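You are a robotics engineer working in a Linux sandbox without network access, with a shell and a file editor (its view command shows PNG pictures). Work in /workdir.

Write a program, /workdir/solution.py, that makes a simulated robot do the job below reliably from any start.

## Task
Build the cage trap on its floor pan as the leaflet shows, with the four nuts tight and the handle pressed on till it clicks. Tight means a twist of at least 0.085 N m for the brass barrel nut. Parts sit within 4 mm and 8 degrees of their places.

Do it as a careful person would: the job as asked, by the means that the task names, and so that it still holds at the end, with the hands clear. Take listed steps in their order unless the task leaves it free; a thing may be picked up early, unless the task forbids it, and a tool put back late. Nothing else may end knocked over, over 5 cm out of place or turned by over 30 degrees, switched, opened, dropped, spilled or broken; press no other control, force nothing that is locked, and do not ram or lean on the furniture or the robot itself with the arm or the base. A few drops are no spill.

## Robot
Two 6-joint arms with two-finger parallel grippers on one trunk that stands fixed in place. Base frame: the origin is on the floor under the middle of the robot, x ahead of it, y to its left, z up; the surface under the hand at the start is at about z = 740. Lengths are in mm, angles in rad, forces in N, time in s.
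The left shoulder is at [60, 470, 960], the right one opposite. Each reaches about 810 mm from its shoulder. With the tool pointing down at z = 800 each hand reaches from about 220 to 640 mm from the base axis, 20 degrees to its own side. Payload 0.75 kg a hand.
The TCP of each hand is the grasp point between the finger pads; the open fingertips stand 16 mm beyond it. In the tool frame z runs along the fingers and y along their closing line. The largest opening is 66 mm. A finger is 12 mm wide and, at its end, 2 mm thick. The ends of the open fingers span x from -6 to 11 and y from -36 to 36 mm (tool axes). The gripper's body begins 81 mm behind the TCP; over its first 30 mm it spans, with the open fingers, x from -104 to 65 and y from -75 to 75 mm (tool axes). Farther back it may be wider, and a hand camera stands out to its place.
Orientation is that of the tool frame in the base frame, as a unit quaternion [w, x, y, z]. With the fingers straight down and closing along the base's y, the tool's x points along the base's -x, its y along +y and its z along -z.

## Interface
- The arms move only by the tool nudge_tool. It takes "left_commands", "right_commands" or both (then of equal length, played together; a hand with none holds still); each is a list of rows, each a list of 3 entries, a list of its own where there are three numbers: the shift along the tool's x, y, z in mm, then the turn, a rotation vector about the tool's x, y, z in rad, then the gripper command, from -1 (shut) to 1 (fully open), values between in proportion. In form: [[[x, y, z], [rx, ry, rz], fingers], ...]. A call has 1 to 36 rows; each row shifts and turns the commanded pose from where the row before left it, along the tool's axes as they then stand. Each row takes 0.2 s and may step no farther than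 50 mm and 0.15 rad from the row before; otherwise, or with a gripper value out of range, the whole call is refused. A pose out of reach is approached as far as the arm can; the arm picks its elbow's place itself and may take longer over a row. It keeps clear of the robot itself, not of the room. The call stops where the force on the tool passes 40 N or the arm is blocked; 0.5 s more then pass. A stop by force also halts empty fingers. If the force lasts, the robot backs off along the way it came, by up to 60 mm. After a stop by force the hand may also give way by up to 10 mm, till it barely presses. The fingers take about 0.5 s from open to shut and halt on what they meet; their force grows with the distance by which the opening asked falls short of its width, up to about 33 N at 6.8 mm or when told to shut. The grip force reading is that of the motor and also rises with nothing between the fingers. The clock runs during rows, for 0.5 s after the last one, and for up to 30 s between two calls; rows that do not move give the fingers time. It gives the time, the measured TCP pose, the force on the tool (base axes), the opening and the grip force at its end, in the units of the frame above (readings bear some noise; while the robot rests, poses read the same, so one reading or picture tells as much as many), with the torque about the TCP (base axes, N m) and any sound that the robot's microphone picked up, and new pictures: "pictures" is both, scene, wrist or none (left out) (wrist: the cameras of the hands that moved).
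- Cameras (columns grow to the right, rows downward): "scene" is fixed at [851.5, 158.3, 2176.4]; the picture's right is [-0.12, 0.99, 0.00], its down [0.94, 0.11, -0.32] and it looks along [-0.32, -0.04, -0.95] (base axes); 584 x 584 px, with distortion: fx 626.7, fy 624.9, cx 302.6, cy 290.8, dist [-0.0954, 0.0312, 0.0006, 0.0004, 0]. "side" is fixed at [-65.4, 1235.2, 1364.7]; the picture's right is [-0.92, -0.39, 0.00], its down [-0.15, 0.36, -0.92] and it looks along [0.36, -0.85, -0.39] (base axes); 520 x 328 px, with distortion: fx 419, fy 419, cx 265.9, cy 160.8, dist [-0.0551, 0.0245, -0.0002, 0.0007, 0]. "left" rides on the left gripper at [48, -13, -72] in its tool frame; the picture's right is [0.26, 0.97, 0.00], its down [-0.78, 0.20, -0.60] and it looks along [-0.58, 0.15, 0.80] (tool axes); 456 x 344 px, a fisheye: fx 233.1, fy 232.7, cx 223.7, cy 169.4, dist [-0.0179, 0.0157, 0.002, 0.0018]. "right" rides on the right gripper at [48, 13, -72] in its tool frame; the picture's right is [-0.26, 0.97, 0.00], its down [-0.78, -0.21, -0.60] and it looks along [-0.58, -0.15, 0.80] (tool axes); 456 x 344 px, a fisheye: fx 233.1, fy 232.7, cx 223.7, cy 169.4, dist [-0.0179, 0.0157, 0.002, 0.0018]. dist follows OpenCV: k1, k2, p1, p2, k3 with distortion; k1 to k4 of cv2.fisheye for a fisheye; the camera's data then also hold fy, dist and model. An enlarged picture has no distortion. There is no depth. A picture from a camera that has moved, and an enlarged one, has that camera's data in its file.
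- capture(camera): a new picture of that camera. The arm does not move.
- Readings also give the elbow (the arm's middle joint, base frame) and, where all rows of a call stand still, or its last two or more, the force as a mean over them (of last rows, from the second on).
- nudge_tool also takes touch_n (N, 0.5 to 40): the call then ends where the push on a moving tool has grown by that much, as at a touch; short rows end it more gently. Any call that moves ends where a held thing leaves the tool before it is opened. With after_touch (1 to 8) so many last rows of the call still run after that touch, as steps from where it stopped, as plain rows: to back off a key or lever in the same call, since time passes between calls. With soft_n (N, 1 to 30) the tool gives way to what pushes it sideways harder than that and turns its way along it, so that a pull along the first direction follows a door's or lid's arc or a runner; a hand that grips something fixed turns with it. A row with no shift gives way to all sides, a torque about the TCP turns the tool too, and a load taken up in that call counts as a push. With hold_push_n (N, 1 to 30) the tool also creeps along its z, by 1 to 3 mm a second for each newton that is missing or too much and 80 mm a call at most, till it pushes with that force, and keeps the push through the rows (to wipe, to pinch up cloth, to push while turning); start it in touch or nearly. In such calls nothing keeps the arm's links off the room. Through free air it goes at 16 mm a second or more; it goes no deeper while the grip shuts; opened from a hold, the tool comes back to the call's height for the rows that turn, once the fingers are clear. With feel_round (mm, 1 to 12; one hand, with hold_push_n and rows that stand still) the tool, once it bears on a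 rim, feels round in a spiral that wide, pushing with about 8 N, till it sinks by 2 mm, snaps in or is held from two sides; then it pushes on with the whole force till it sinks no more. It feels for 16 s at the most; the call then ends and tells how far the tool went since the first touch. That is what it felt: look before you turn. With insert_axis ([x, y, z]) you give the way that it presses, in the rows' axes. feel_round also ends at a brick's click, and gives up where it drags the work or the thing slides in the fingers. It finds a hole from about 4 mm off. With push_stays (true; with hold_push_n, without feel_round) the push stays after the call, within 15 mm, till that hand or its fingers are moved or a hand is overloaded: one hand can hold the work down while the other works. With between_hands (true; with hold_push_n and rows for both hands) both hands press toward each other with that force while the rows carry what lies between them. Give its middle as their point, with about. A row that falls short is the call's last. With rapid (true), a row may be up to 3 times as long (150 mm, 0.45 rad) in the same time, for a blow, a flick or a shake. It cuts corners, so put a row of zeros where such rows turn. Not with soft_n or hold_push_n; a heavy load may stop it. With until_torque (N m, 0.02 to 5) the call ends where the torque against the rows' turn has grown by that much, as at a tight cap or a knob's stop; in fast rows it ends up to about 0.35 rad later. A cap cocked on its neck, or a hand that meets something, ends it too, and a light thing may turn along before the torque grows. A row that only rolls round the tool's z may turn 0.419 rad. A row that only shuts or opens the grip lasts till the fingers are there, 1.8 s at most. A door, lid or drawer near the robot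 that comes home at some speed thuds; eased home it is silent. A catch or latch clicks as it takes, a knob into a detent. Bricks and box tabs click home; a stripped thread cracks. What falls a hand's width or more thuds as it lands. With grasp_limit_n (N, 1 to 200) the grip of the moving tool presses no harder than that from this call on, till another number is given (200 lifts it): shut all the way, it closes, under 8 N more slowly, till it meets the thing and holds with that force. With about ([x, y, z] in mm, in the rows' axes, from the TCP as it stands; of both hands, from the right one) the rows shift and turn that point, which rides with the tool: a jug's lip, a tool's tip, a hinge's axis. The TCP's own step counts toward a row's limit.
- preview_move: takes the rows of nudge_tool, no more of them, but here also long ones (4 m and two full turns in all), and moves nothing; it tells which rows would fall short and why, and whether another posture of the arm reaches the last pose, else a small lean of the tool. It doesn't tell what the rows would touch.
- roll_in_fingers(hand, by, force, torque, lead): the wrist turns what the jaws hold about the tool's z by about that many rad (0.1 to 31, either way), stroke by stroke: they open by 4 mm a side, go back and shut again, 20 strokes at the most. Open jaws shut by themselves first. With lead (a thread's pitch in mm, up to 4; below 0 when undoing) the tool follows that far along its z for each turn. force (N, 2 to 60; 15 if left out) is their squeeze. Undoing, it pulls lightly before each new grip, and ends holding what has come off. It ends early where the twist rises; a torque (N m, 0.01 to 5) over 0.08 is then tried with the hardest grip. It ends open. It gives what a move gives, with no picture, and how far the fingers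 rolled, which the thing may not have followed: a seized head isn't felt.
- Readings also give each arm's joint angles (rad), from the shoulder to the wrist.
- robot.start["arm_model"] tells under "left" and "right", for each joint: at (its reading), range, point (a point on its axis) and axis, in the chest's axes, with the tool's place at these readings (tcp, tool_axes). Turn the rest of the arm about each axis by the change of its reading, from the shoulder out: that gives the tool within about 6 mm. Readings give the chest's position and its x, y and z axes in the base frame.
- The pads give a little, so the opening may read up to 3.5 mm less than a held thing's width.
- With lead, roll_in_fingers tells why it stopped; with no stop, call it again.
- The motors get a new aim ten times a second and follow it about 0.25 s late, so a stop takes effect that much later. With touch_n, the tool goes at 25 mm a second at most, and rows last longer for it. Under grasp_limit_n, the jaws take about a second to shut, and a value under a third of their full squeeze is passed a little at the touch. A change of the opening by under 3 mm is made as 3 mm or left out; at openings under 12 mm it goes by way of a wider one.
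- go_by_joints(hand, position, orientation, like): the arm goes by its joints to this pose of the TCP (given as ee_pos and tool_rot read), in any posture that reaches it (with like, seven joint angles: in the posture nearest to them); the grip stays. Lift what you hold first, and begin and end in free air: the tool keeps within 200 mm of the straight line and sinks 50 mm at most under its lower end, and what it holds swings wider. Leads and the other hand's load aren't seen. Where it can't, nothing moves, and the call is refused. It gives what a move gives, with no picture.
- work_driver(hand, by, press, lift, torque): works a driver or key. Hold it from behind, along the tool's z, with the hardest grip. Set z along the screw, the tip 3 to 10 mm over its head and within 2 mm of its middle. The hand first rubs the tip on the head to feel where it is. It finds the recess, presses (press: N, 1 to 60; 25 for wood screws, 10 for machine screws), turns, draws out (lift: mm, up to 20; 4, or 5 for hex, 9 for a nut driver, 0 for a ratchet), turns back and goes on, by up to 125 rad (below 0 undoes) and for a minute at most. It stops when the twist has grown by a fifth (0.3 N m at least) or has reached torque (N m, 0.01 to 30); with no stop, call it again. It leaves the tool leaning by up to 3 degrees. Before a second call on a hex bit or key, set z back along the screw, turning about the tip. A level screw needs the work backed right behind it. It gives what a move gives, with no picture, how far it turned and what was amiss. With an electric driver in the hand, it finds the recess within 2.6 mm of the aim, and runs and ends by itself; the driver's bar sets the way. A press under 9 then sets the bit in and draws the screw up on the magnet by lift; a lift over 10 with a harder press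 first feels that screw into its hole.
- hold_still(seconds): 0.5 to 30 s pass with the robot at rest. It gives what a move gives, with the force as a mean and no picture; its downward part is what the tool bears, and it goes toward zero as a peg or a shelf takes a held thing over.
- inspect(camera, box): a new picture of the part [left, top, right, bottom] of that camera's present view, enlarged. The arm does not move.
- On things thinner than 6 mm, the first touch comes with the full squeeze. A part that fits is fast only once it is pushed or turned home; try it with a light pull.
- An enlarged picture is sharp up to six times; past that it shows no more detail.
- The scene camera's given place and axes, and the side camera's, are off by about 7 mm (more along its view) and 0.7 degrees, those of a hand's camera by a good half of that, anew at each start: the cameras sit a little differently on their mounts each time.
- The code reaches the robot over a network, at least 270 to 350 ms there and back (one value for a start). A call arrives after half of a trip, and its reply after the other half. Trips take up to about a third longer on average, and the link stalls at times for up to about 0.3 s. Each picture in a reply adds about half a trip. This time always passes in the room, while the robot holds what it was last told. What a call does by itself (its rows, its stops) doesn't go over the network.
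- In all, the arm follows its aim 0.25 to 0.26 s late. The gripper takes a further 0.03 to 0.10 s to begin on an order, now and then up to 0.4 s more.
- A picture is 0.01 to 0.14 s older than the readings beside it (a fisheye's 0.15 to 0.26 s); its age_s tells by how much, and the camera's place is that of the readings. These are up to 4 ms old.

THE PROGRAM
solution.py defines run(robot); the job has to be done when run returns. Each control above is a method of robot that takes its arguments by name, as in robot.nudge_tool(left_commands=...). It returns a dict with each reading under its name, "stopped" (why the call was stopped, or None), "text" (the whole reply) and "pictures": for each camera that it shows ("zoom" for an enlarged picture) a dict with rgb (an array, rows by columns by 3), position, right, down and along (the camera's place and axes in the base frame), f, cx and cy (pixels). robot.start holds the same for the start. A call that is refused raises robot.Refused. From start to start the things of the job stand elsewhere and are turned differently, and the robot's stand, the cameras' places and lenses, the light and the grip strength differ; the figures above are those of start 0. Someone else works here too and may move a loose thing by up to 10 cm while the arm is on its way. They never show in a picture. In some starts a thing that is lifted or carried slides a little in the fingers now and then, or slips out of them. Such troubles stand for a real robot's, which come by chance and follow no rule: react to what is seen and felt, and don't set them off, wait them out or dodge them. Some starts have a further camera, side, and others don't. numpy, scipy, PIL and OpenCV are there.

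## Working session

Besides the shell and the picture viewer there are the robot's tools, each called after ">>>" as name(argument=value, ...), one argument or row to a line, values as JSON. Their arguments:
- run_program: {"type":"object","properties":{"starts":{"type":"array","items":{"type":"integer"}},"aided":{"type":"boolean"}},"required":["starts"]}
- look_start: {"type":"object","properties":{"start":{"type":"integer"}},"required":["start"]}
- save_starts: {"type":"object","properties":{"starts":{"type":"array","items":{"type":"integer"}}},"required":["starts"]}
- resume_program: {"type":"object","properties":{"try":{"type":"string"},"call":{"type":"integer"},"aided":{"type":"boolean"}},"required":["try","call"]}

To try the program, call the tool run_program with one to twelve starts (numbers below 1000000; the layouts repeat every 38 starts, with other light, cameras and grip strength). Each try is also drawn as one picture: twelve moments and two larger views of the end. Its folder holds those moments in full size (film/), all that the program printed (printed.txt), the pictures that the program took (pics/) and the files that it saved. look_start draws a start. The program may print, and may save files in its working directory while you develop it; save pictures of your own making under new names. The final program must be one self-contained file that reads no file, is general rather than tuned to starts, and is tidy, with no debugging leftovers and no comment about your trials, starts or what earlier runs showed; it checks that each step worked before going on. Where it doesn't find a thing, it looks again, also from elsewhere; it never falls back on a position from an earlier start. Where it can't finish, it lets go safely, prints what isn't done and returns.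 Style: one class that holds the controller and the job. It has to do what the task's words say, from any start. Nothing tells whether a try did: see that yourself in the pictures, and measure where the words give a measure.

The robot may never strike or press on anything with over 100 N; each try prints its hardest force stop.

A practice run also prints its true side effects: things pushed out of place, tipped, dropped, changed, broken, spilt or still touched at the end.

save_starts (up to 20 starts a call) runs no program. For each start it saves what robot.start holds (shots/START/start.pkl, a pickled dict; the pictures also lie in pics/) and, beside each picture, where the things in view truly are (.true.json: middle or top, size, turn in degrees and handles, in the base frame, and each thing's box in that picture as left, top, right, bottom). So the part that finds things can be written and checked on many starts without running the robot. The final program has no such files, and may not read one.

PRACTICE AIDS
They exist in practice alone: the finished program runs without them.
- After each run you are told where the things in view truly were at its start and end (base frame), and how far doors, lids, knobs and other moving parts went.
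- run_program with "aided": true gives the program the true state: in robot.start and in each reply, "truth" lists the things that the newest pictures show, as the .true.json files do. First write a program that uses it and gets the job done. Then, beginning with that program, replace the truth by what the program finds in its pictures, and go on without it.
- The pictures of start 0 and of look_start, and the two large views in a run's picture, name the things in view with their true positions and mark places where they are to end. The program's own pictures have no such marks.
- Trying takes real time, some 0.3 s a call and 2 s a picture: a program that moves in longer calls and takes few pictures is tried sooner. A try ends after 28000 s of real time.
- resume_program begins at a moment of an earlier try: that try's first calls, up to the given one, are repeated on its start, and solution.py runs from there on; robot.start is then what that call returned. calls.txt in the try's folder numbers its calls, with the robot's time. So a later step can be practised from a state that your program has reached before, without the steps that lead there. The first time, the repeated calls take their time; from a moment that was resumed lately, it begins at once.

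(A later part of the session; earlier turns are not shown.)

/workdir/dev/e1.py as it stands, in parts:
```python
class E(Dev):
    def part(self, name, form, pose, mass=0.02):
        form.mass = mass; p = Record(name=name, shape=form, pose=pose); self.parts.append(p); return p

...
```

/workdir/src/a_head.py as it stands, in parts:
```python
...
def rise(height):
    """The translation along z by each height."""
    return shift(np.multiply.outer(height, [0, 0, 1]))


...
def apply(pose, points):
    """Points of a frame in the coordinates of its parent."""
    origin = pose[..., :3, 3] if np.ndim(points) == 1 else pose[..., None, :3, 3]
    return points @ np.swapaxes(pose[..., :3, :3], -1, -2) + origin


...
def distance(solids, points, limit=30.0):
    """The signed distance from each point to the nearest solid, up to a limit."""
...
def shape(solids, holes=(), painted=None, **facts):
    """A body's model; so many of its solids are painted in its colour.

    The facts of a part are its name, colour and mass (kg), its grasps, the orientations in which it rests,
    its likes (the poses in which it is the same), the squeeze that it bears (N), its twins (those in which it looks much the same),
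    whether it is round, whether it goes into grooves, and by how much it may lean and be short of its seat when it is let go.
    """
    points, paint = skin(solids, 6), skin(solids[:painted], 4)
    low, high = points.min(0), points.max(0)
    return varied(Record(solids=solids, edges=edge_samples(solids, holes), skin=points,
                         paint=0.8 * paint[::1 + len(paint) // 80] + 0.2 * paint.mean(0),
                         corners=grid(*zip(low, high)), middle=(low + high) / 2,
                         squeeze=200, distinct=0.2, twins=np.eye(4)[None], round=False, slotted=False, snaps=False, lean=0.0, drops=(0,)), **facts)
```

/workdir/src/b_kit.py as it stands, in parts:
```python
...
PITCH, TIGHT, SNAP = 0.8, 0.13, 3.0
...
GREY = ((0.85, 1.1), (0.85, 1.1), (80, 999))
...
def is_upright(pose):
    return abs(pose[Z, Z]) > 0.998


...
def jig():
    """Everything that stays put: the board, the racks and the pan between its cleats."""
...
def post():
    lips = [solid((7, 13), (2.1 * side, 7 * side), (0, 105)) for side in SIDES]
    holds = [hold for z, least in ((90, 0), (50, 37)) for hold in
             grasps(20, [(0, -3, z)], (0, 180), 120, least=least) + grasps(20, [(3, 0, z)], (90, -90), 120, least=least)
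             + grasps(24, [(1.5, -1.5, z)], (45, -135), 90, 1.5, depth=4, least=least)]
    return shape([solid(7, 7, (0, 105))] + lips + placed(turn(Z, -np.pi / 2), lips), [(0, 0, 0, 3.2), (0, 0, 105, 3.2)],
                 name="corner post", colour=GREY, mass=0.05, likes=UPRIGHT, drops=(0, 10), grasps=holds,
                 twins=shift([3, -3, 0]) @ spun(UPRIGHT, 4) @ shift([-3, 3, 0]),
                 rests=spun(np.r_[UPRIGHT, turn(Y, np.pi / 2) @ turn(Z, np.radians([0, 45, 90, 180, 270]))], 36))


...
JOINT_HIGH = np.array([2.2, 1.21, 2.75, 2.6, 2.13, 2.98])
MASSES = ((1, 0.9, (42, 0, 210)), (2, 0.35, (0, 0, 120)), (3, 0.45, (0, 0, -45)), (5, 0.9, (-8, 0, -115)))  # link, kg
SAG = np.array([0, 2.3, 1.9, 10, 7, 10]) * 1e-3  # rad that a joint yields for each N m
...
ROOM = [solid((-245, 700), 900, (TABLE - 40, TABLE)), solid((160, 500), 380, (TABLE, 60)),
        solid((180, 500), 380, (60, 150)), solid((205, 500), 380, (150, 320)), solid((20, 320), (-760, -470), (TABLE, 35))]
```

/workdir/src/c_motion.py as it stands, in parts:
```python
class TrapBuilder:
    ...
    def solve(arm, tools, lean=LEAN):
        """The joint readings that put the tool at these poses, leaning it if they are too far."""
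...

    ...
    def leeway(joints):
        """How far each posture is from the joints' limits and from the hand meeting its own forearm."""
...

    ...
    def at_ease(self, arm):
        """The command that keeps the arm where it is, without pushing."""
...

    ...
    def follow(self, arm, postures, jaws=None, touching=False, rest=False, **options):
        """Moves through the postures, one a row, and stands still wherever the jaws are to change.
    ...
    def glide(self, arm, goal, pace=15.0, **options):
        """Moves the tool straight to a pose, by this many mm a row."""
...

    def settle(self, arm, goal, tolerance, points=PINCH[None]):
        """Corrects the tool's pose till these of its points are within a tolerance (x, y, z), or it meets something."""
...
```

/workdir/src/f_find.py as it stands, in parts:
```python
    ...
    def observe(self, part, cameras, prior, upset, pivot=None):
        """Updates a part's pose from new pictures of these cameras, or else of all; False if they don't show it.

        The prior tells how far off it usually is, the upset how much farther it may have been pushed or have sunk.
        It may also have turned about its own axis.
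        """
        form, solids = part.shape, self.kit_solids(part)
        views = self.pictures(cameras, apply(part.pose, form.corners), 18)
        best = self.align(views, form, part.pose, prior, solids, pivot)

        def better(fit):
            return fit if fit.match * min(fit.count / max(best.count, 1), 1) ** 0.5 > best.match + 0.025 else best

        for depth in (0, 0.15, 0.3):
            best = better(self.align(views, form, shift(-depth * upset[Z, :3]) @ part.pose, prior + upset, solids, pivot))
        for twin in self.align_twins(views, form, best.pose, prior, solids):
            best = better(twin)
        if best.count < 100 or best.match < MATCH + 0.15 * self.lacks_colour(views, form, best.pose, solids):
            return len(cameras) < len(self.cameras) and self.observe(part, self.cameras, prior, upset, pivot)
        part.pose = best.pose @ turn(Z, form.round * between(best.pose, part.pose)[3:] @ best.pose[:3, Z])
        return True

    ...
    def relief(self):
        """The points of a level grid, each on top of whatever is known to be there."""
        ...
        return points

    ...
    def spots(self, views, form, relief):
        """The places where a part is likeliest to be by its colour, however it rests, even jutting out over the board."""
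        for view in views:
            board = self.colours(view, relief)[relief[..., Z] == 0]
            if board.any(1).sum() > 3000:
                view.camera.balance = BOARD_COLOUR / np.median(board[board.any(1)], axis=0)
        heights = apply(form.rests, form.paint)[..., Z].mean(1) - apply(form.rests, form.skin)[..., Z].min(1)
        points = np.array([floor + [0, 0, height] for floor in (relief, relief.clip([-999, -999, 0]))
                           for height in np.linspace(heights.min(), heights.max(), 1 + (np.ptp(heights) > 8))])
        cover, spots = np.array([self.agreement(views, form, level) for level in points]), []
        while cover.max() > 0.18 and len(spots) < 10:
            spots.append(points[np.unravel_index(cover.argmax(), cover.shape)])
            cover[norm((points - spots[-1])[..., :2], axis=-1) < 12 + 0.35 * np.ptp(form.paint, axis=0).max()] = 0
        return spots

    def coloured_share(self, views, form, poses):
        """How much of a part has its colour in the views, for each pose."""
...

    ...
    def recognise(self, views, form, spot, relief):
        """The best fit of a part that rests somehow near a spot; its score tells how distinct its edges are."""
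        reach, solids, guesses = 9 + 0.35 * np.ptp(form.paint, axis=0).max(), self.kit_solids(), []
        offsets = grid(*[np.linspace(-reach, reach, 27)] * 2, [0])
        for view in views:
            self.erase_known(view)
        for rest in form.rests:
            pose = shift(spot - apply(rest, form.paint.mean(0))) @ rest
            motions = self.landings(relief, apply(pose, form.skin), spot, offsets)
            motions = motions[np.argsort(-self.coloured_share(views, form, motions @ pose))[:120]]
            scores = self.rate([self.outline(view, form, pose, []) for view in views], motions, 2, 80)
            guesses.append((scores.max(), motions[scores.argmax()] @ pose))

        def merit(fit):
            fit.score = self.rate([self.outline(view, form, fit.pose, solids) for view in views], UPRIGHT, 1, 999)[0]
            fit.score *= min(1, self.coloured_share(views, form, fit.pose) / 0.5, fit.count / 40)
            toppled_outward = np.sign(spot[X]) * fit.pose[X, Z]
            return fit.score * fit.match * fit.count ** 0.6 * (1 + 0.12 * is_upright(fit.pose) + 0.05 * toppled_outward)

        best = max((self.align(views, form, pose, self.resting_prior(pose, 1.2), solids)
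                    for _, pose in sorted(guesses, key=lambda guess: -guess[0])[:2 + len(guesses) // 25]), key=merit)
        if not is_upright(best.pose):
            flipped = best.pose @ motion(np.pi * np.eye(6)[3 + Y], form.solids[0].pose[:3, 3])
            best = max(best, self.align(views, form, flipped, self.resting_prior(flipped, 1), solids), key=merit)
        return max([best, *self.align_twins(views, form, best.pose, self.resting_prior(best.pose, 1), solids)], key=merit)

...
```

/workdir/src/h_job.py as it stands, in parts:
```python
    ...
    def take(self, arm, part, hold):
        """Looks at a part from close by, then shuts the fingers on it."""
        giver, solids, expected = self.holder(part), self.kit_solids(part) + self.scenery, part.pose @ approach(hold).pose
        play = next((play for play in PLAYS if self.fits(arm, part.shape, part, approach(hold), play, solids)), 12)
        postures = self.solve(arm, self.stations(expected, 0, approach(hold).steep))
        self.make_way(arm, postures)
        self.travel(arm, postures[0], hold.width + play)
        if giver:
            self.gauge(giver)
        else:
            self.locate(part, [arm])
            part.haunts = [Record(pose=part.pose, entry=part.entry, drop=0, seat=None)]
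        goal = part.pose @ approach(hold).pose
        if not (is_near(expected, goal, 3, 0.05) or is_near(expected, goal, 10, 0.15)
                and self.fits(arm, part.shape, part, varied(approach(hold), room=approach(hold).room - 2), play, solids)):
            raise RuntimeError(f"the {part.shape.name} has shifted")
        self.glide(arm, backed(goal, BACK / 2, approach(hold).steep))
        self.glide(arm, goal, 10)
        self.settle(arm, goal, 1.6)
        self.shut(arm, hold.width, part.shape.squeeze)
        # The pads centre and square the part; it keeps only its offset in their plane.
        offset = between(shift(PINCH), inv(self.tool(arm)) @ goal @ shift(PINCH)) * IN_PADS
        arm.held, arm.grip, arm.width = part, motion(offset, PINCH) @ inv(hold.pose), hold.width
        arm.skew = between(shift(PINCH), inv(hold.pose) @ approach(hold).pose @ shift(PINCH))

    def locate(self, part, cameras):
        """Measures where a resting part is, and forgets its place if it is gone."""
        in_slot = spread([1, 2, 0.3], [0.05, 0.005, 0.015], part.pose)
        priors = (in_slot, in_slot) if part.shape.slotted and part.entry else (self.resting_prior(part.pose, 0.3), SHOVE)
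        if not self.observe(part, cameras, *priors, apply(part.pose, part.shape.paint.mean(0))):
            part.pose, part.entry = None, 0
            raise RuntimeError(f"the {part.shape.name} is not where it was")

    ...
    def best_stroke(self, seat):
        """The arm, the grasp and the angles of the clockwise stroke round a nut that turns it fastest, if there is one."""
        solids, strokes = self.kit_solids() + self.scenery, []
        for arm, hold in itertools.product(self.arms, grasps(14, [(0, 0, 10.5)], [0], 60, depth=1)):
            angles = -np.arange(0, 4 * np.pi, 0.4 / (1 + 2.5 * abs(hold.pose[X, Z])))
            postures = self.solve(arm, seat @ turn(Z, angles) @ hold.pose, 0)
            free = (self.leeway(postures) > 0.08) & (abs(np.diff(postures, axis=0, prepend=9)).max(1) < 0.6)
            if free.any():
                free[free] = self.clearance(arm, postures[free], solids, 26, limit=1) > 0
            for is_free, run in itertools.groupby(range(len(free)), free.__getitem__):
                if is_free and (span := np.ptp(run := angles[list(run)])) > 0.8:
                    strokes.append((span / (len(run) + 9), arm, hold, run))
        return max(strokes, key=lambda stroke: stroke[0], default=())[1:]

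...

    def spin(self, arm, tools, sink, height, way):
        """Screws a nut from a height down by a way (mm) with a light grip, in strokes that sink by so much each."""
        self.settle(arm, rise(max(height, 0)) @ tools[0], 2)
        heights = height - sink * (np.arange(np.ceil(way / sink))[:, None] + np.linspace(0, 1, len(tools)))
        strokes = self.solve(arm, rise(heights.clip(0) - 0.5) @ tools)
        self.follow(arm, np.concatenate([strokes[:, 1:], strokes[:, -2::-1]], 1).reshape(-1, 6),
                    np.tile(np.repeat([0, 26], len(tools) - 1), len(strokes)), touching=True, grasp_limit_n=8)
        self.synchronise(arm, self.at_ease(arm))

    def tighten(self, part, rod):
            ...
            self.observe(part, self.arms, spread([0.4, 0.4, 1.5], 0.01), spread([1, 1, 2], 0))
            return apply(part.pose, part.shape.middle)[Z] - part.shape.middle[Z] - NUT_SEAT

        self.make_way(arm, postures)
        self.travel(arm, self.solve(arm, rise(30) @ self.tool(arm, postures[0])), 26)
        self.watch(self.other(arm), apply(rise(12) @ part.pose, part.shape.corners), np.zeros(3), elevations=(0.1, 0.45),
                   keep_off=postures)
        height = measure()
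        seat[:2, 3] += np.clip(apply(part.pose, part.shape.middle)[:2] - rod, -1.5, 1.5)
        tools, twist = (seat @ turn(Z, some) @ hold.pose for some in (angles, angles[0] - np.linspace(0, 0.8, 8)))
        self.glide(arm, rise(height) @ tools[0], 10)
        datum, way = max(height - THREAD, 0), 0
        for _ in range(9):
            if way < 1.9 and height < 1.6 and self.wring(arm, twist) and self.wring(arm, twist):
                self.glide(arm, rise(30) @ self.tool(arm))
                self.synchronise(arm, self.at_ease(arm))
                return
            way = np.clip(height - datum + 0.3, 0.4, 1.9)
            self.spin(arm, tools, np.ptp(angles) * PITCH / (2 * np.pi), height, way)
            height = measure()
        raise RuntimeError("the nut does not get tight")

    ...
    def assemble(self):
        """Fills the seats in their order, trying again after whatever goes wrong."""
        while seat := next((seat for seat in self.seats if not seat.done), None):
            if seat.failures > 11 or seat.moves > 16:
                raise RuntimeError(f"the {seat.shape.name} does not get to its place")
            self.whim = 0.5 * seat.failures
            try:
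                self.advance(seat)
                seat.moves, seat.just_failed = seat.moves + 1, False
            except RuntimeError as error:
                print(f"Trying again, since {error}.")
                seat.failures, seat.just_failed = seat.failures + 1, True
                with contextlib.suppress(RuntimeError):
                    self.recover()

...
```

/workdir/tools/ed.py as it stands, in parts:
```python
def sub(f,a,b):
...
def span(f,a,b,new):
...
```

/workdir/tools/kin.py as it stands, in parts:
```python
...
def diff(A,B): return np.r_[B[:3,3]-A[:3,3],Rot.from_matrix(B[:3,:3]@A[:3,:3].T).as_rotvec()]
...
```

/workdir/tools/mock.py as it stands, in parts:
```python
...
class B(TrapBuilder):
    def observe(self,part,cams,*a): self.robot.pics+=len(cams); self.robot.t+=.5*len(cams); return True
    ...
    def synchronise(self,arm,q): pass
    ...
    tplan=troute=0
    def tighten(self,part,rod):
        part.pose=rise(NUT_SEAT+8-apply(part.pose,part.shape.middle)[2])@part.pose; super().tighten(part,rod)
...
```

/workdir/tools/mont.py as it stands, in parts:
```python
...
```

```bash
cd /workdir; python3 tools/mont.py v/a.png 2 900 runs/026_start24/dbg/0860* runs/026_start24/dbg/0871* runs/026_start23/dbg/0836* runs/026_start23/dbg/0866* runs/026_start23/dbg/0826*  runs/026_start26/dbg/0943*
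```

```text
(no output)
```

View /workdir/v/a.png

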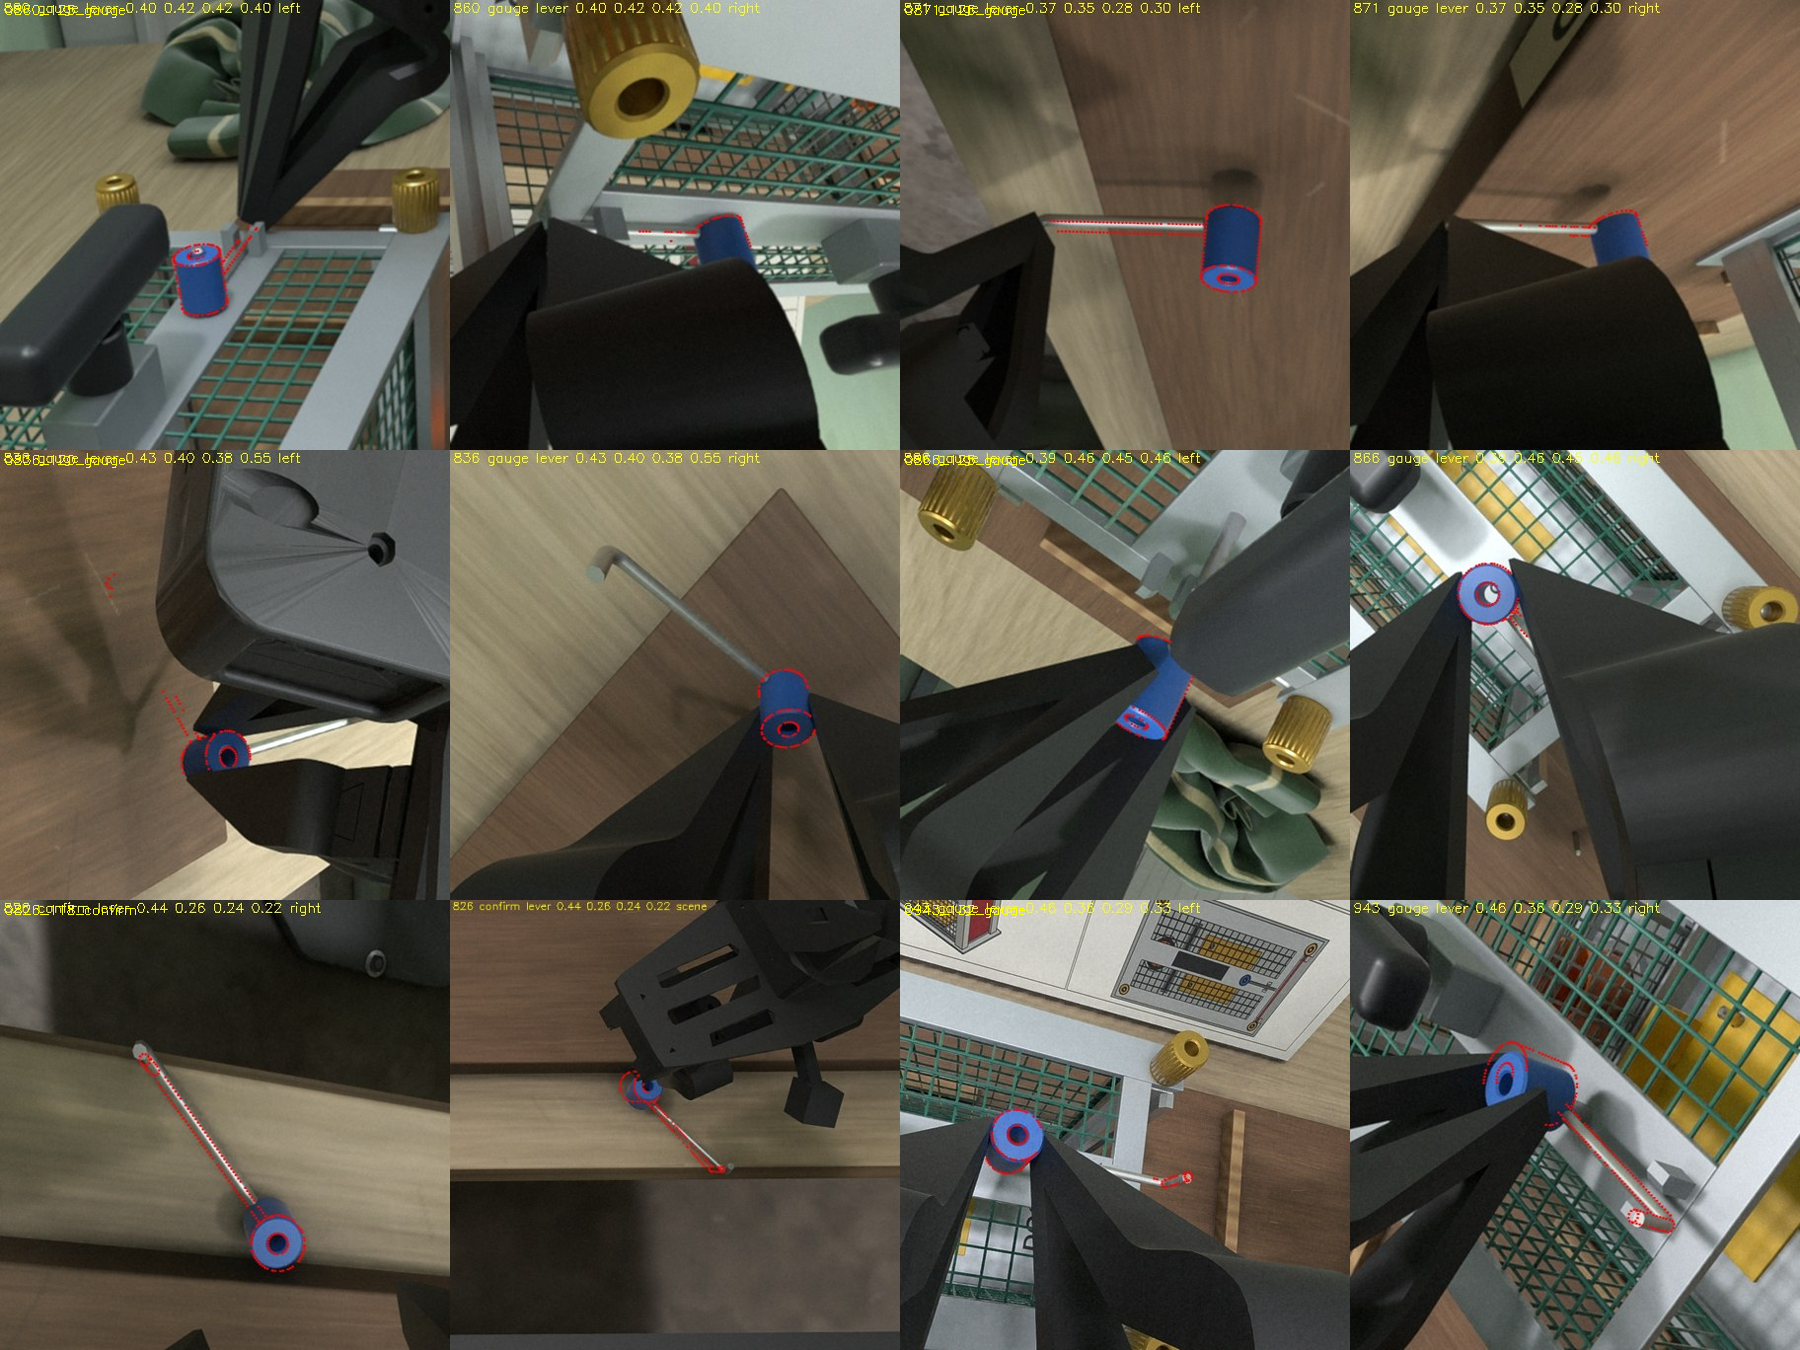

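```bash
cd /workdir && grep -n "def leeway" -A6 src/c_motion.py && python3 - <<'E'
import sys; sys.path.insert(0,'tools')
from ed import *
f='src/f_find.py'
sub(f,'''        if best.count < 100 or best.match''','''        sunken = distance([self.jig.shape.solids[0], ROOM[0]], apply(best.pose, form.skin)).min() < -4.5
        if sunken or best.count < 100 or best.match''')
sub(f,'''        heights = apply(form.rests, form.paint)[..., Z].mean(1) - apply(form.rests, form.skin)[..., Z].min(1)
        points = np.array([floor + [0, 0, height] for floor in (relief, relief.clip([-999, -999, 0]))
''','''        levels = apply(form.rests, form.skin)[..., Z]
        heights = (levels.max(1) if form.mirrors else apply(form.rests, form.paint)[..., Z].mean(1)) - levels.min(1)
        points = np.array([floor + [0, 0, height] for floor in (relief, relief * [1, 1, 0])
''')
sub(f,'''            motions = motions[np.argsort(-self.coloured_share(views, form, motions @ pose))[:120]]
''','''            if not (form.mirrors and is_upright(pose)):
                motions = motions[np.argsort(-self.coloured_share(views, form, motions @ pose))[:120]]
''')
sub(f,'''            fit.score *= min(1, self.coloured_share(views, form, fit.pose) / 0.5, fit.count / 40)
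''','''            share = form.mirrors and is_upright(fit.pose) or self.coloured_share(views, form, fit.pose)
            fit.score *= min(1, share / 0.5, fit.count / 40)
''')
sub('src/a_head.py','round=False, slotted','round=False, mirrors=False, slotted')
sub('src/b_kit.py','name="corner post", colour=GREY,','name="corner post", colour=GREY, mirrors=True,')
f='src/h_job.py'
sub(f,'self.locate(part, [arm])','self.locate(part, arm)')
sub(f,'def locate(self, part, cameras):','def locate(self, part, arm):')
sub(f,'''        if not self.observe(part, cameras, *priors, apply(part.pose, part.shape.paint.mean(0))):
''','''        pivot = apply(part.pose, part.shape.paint.mean(0))
        if not any(self.observe(part, cameras, *priors, pivot) for cameras in ([arm, self.scene], [arm])):
''')
sub(f,'''            free = (self.leeway(postures) > 0.08) & (abs(np.diff(postures, axis=0, prepend=9)).max(1) < 0.6)
''','''            free = (self.leeway(postures) > 0.08) & (abs(np.diff(postures, axis=0, prepend=9)).max(1) < 0.6)
            free &= postures[:, 2] > STEADY
''')
sub(f,'strokes.append((span / (len(run) + 9), arm','strokes.append((span / (len(run) + 9) * (1 + 0.3 * self.whim * self.random.random()), arm')
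sub('src/b_kit.py','MASSES = (','STEADY = 0.6  # with its elbow straighter than this, an arm wanders up and down\nMASSES = (')
span(f,'    def spin(self','    def tighten','''    def spin(self, arm, tools, count):
        """Turns a nut through these tool poses so many times, with a light grip."""
        self.settle(arm, tools[0], 2)
        stroke = self.solve(arm, np.r_[tools[1:], tools[-2::-1]])
        self.follow(arm, np.tile(stroke, (count, 1)), np.tile(np.repeat([0, 26], len(tools) - 1), count),
                    touching=True, grasp_limit_n=8)
        self.synchronise(arm, self.at_ease(arm))

''')
sub(f,'''            self.spin(arm, tools, np.ptp(angles) * PITCH / (2 * np.pi), height, way)
''','''            self.spin(arm, rise(0.5 * max(height - way, 0) - 0.4) @ tools, int(np.ceil(2 * np.pi * way / PITCH / np.ptp(angles))))
''')
sub(f,'- rod, -1.5, 1.5)','- rod, -3, 3)')
sub(f,'self.glide(arm, rise(height) @ tools[0], 10)','self.glide(arm, rise(height / 2) @ tools[0], 10)')
sub(f,'seat.failures > 11 or seat.moves > 16','seat.failures > 24 or seat.moves > 24')
sub(f,'self.whim = 0.5 * seat.failures','self.whim = min(0.5 * seat.failures, 5)')
E
python3 tools/build.py; export OMP_NUM_THREADS=1; (FORGET="corner post" V=1 timeout 400 python3 tools/t_surv.py a 20 23 24 25 30 > /tmp/a.txt 2>&1 & cd tools; timeout -s INT 400 python3 mock.py 20 26 27 24 2 5 12 > /tmp/b.txt 2>&1; wait); grep "post\|missing" /tmp/a.txt; sed 's/|trea.*|nut/ /' /tmp/b.txt
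```

```text
88:    def leeway(joints):
89-        """How far each posture is from the joints' limits and from the hand meeting its own forearm."""
90-        fold = 2.2 - 0.47 * np.clip(1.5 * np.cos(joints[..., 5] - np.pi) - 0.2, 0, 1) - joints[..., 4]
91-        return np.minimum(np.minimum(joints - JOINT_LOW, JOINT_HIGH - joints).min(-1), fold)
92-
93-    # ------------------------------------------------------------ collisions
94-
   corner post [ 148. -430.  105.] [  74.11 -394.     29.42] 0.14 472
   corner post [ 148. -490.  105.] [ 117.61 -510.37  -17.98] 0.14 536
   corner post [ 108. -436.  105.] [  89.68 -453.21   27.99] 0.26 496
   corner post [  96.  -376.   119.6] [   9.16 -360.76   34.24] 0.3 381
   corner post [ -88.  -324.   209.6] [ -70.5  -336.86  120.48] 0.34 431
   corner post [  70.  -344.   118.1] [  88.85 -358.31   29.04] 0.46 403
   corner post [ -54. -348.   20.] [ -15.49 -300.99   27.78] 0.44 547
   corner post [ -88.  -386.   209.6] [ -79.39 -404.52  119.81] 0.23 440
   corner post [ -64. -276.   20.] [ -66.8  -194.73   83.8 ] 0.22 667
   corner post [  46.  -268.   136.6] [  27.57 -192.77   29.53] 0.41 549
20 173.0 pics 73 missing ['corner post']
   corner post [ 148. -434.  105.] [ 173.86 -399.63   28.09] 0.19 402
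   corner post [ 148. -490.  105.] [ 118.7  -513.17  -18.  ] 0.14 529
   corner post [ -82. -386.  105.] [ -84.56 -386.4    -0.03] 0.56 613
23 72.6 pics 39 missing []
   corner post [ 148. -490.  105.] [ 173.23 -505.45  -17.98] 0.12 598
   corner post [  84.  -350.   118.1] [ 115.3  -369.4    23.67] 0.35 440
   corner post [-216. -426.   87.] [-249.04 -410.18   -4.74] 0.23 489
   corner post [ 114. -432.  105.] [ 144.81 -442.65  -17.98] 0.16 443
   corner post [  96.  -390.   119.6] [  18.65 -366.55   30.03] 0.36 403
   corner post [ 148. -410.  105.] [ 120.42 -373.81    0.02] 0.23 559
   corner post [ 108. -472.  105.] [ 113.39 -492.16  -18.  ] 0.1 555
   corner post [ -78. -200.  105.] [ -84.5  -200.04    0.06] 0.6 726
24 127.5 pics 54 missing []
20 (50, -50) OK sim 931 calls 406 pics 152 cpu 25 plan 14 route 3    Rdown2 L (l2.0/30),  R (r1.8/30),  R (l5.2/0),  R (r5.2/0) |hand R3.0 |leve R |shut Lair R
26 (100, 0) OK sim 1080 calls 470 pics 178 cpu 39 plan 23 route 3    L (l2.1/38),  R (r1.2/45),  Rdown L (l5.2/0),  R (r2.0/23) |hand L3.0 |leve Rair~0.09/-1.7 L |shut Lair DRAW0 Lair R
27 (100, -50) OK sim 1047 calls 458 pics 172 cpu 46 plan 26 route 3    Rdown2~0.03/0.0 L (l1.9/45),  R (r1.6/45),  R (l5.2/0),  R (r2.2/15) |hand Rdown L3.0 |leve R |shut Lair R
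24 (50, -150) OK sim 949 calls 413 pics 152 cpu 21 plan 12 route 3    R (l1.6/45),  R (r5.2/0),  R (l2.2/23),  R (r5.2/0) |hand Rair L3.0 |leve Lair R |shut Lair R
2 (100, -150) OK sim 1034 calls 473 pics 160 cpu 24 plan 8 route 3    R DRAW0 DRAW0 DRAW45 (l1.4/45),  R (r2.1/8),  R (l2.5/30),  R (r5.2/0) |hand R3.0 |leve R |shut Lair R
5 (100, -100) OK sim 1022 calls 441 pics 166 cpu 33 plan 18 route 4    Rdown2 L (l1.3/45),  R (r2.0/45),  R (l2.0/23),  R (r5.2/0) |hand Rdown R3.0 |leve R |shut Lair R
12 (150, 0) OK sim 1107 calls 498 pics 178 cpu 42 plan 22 route 3    Rdown L (l1.9/38),  R (r0.9/45),  Rdown L (l5.2/0),  R (r1.8/30) |hand Rdown L3.0 |leve R |shut Lair R
```

```bash
cd /workdir; wc -l src/*
```

```text
   217 src/a_head.py
   332 src/b_kit.py
   316 src/c_motion.py
   203 src/d_vision.py
    65 src/e_calib.py
   208 src/f_find.py
   188 src/g_plan.py
   429 src/h_job.py
  1958 total
```

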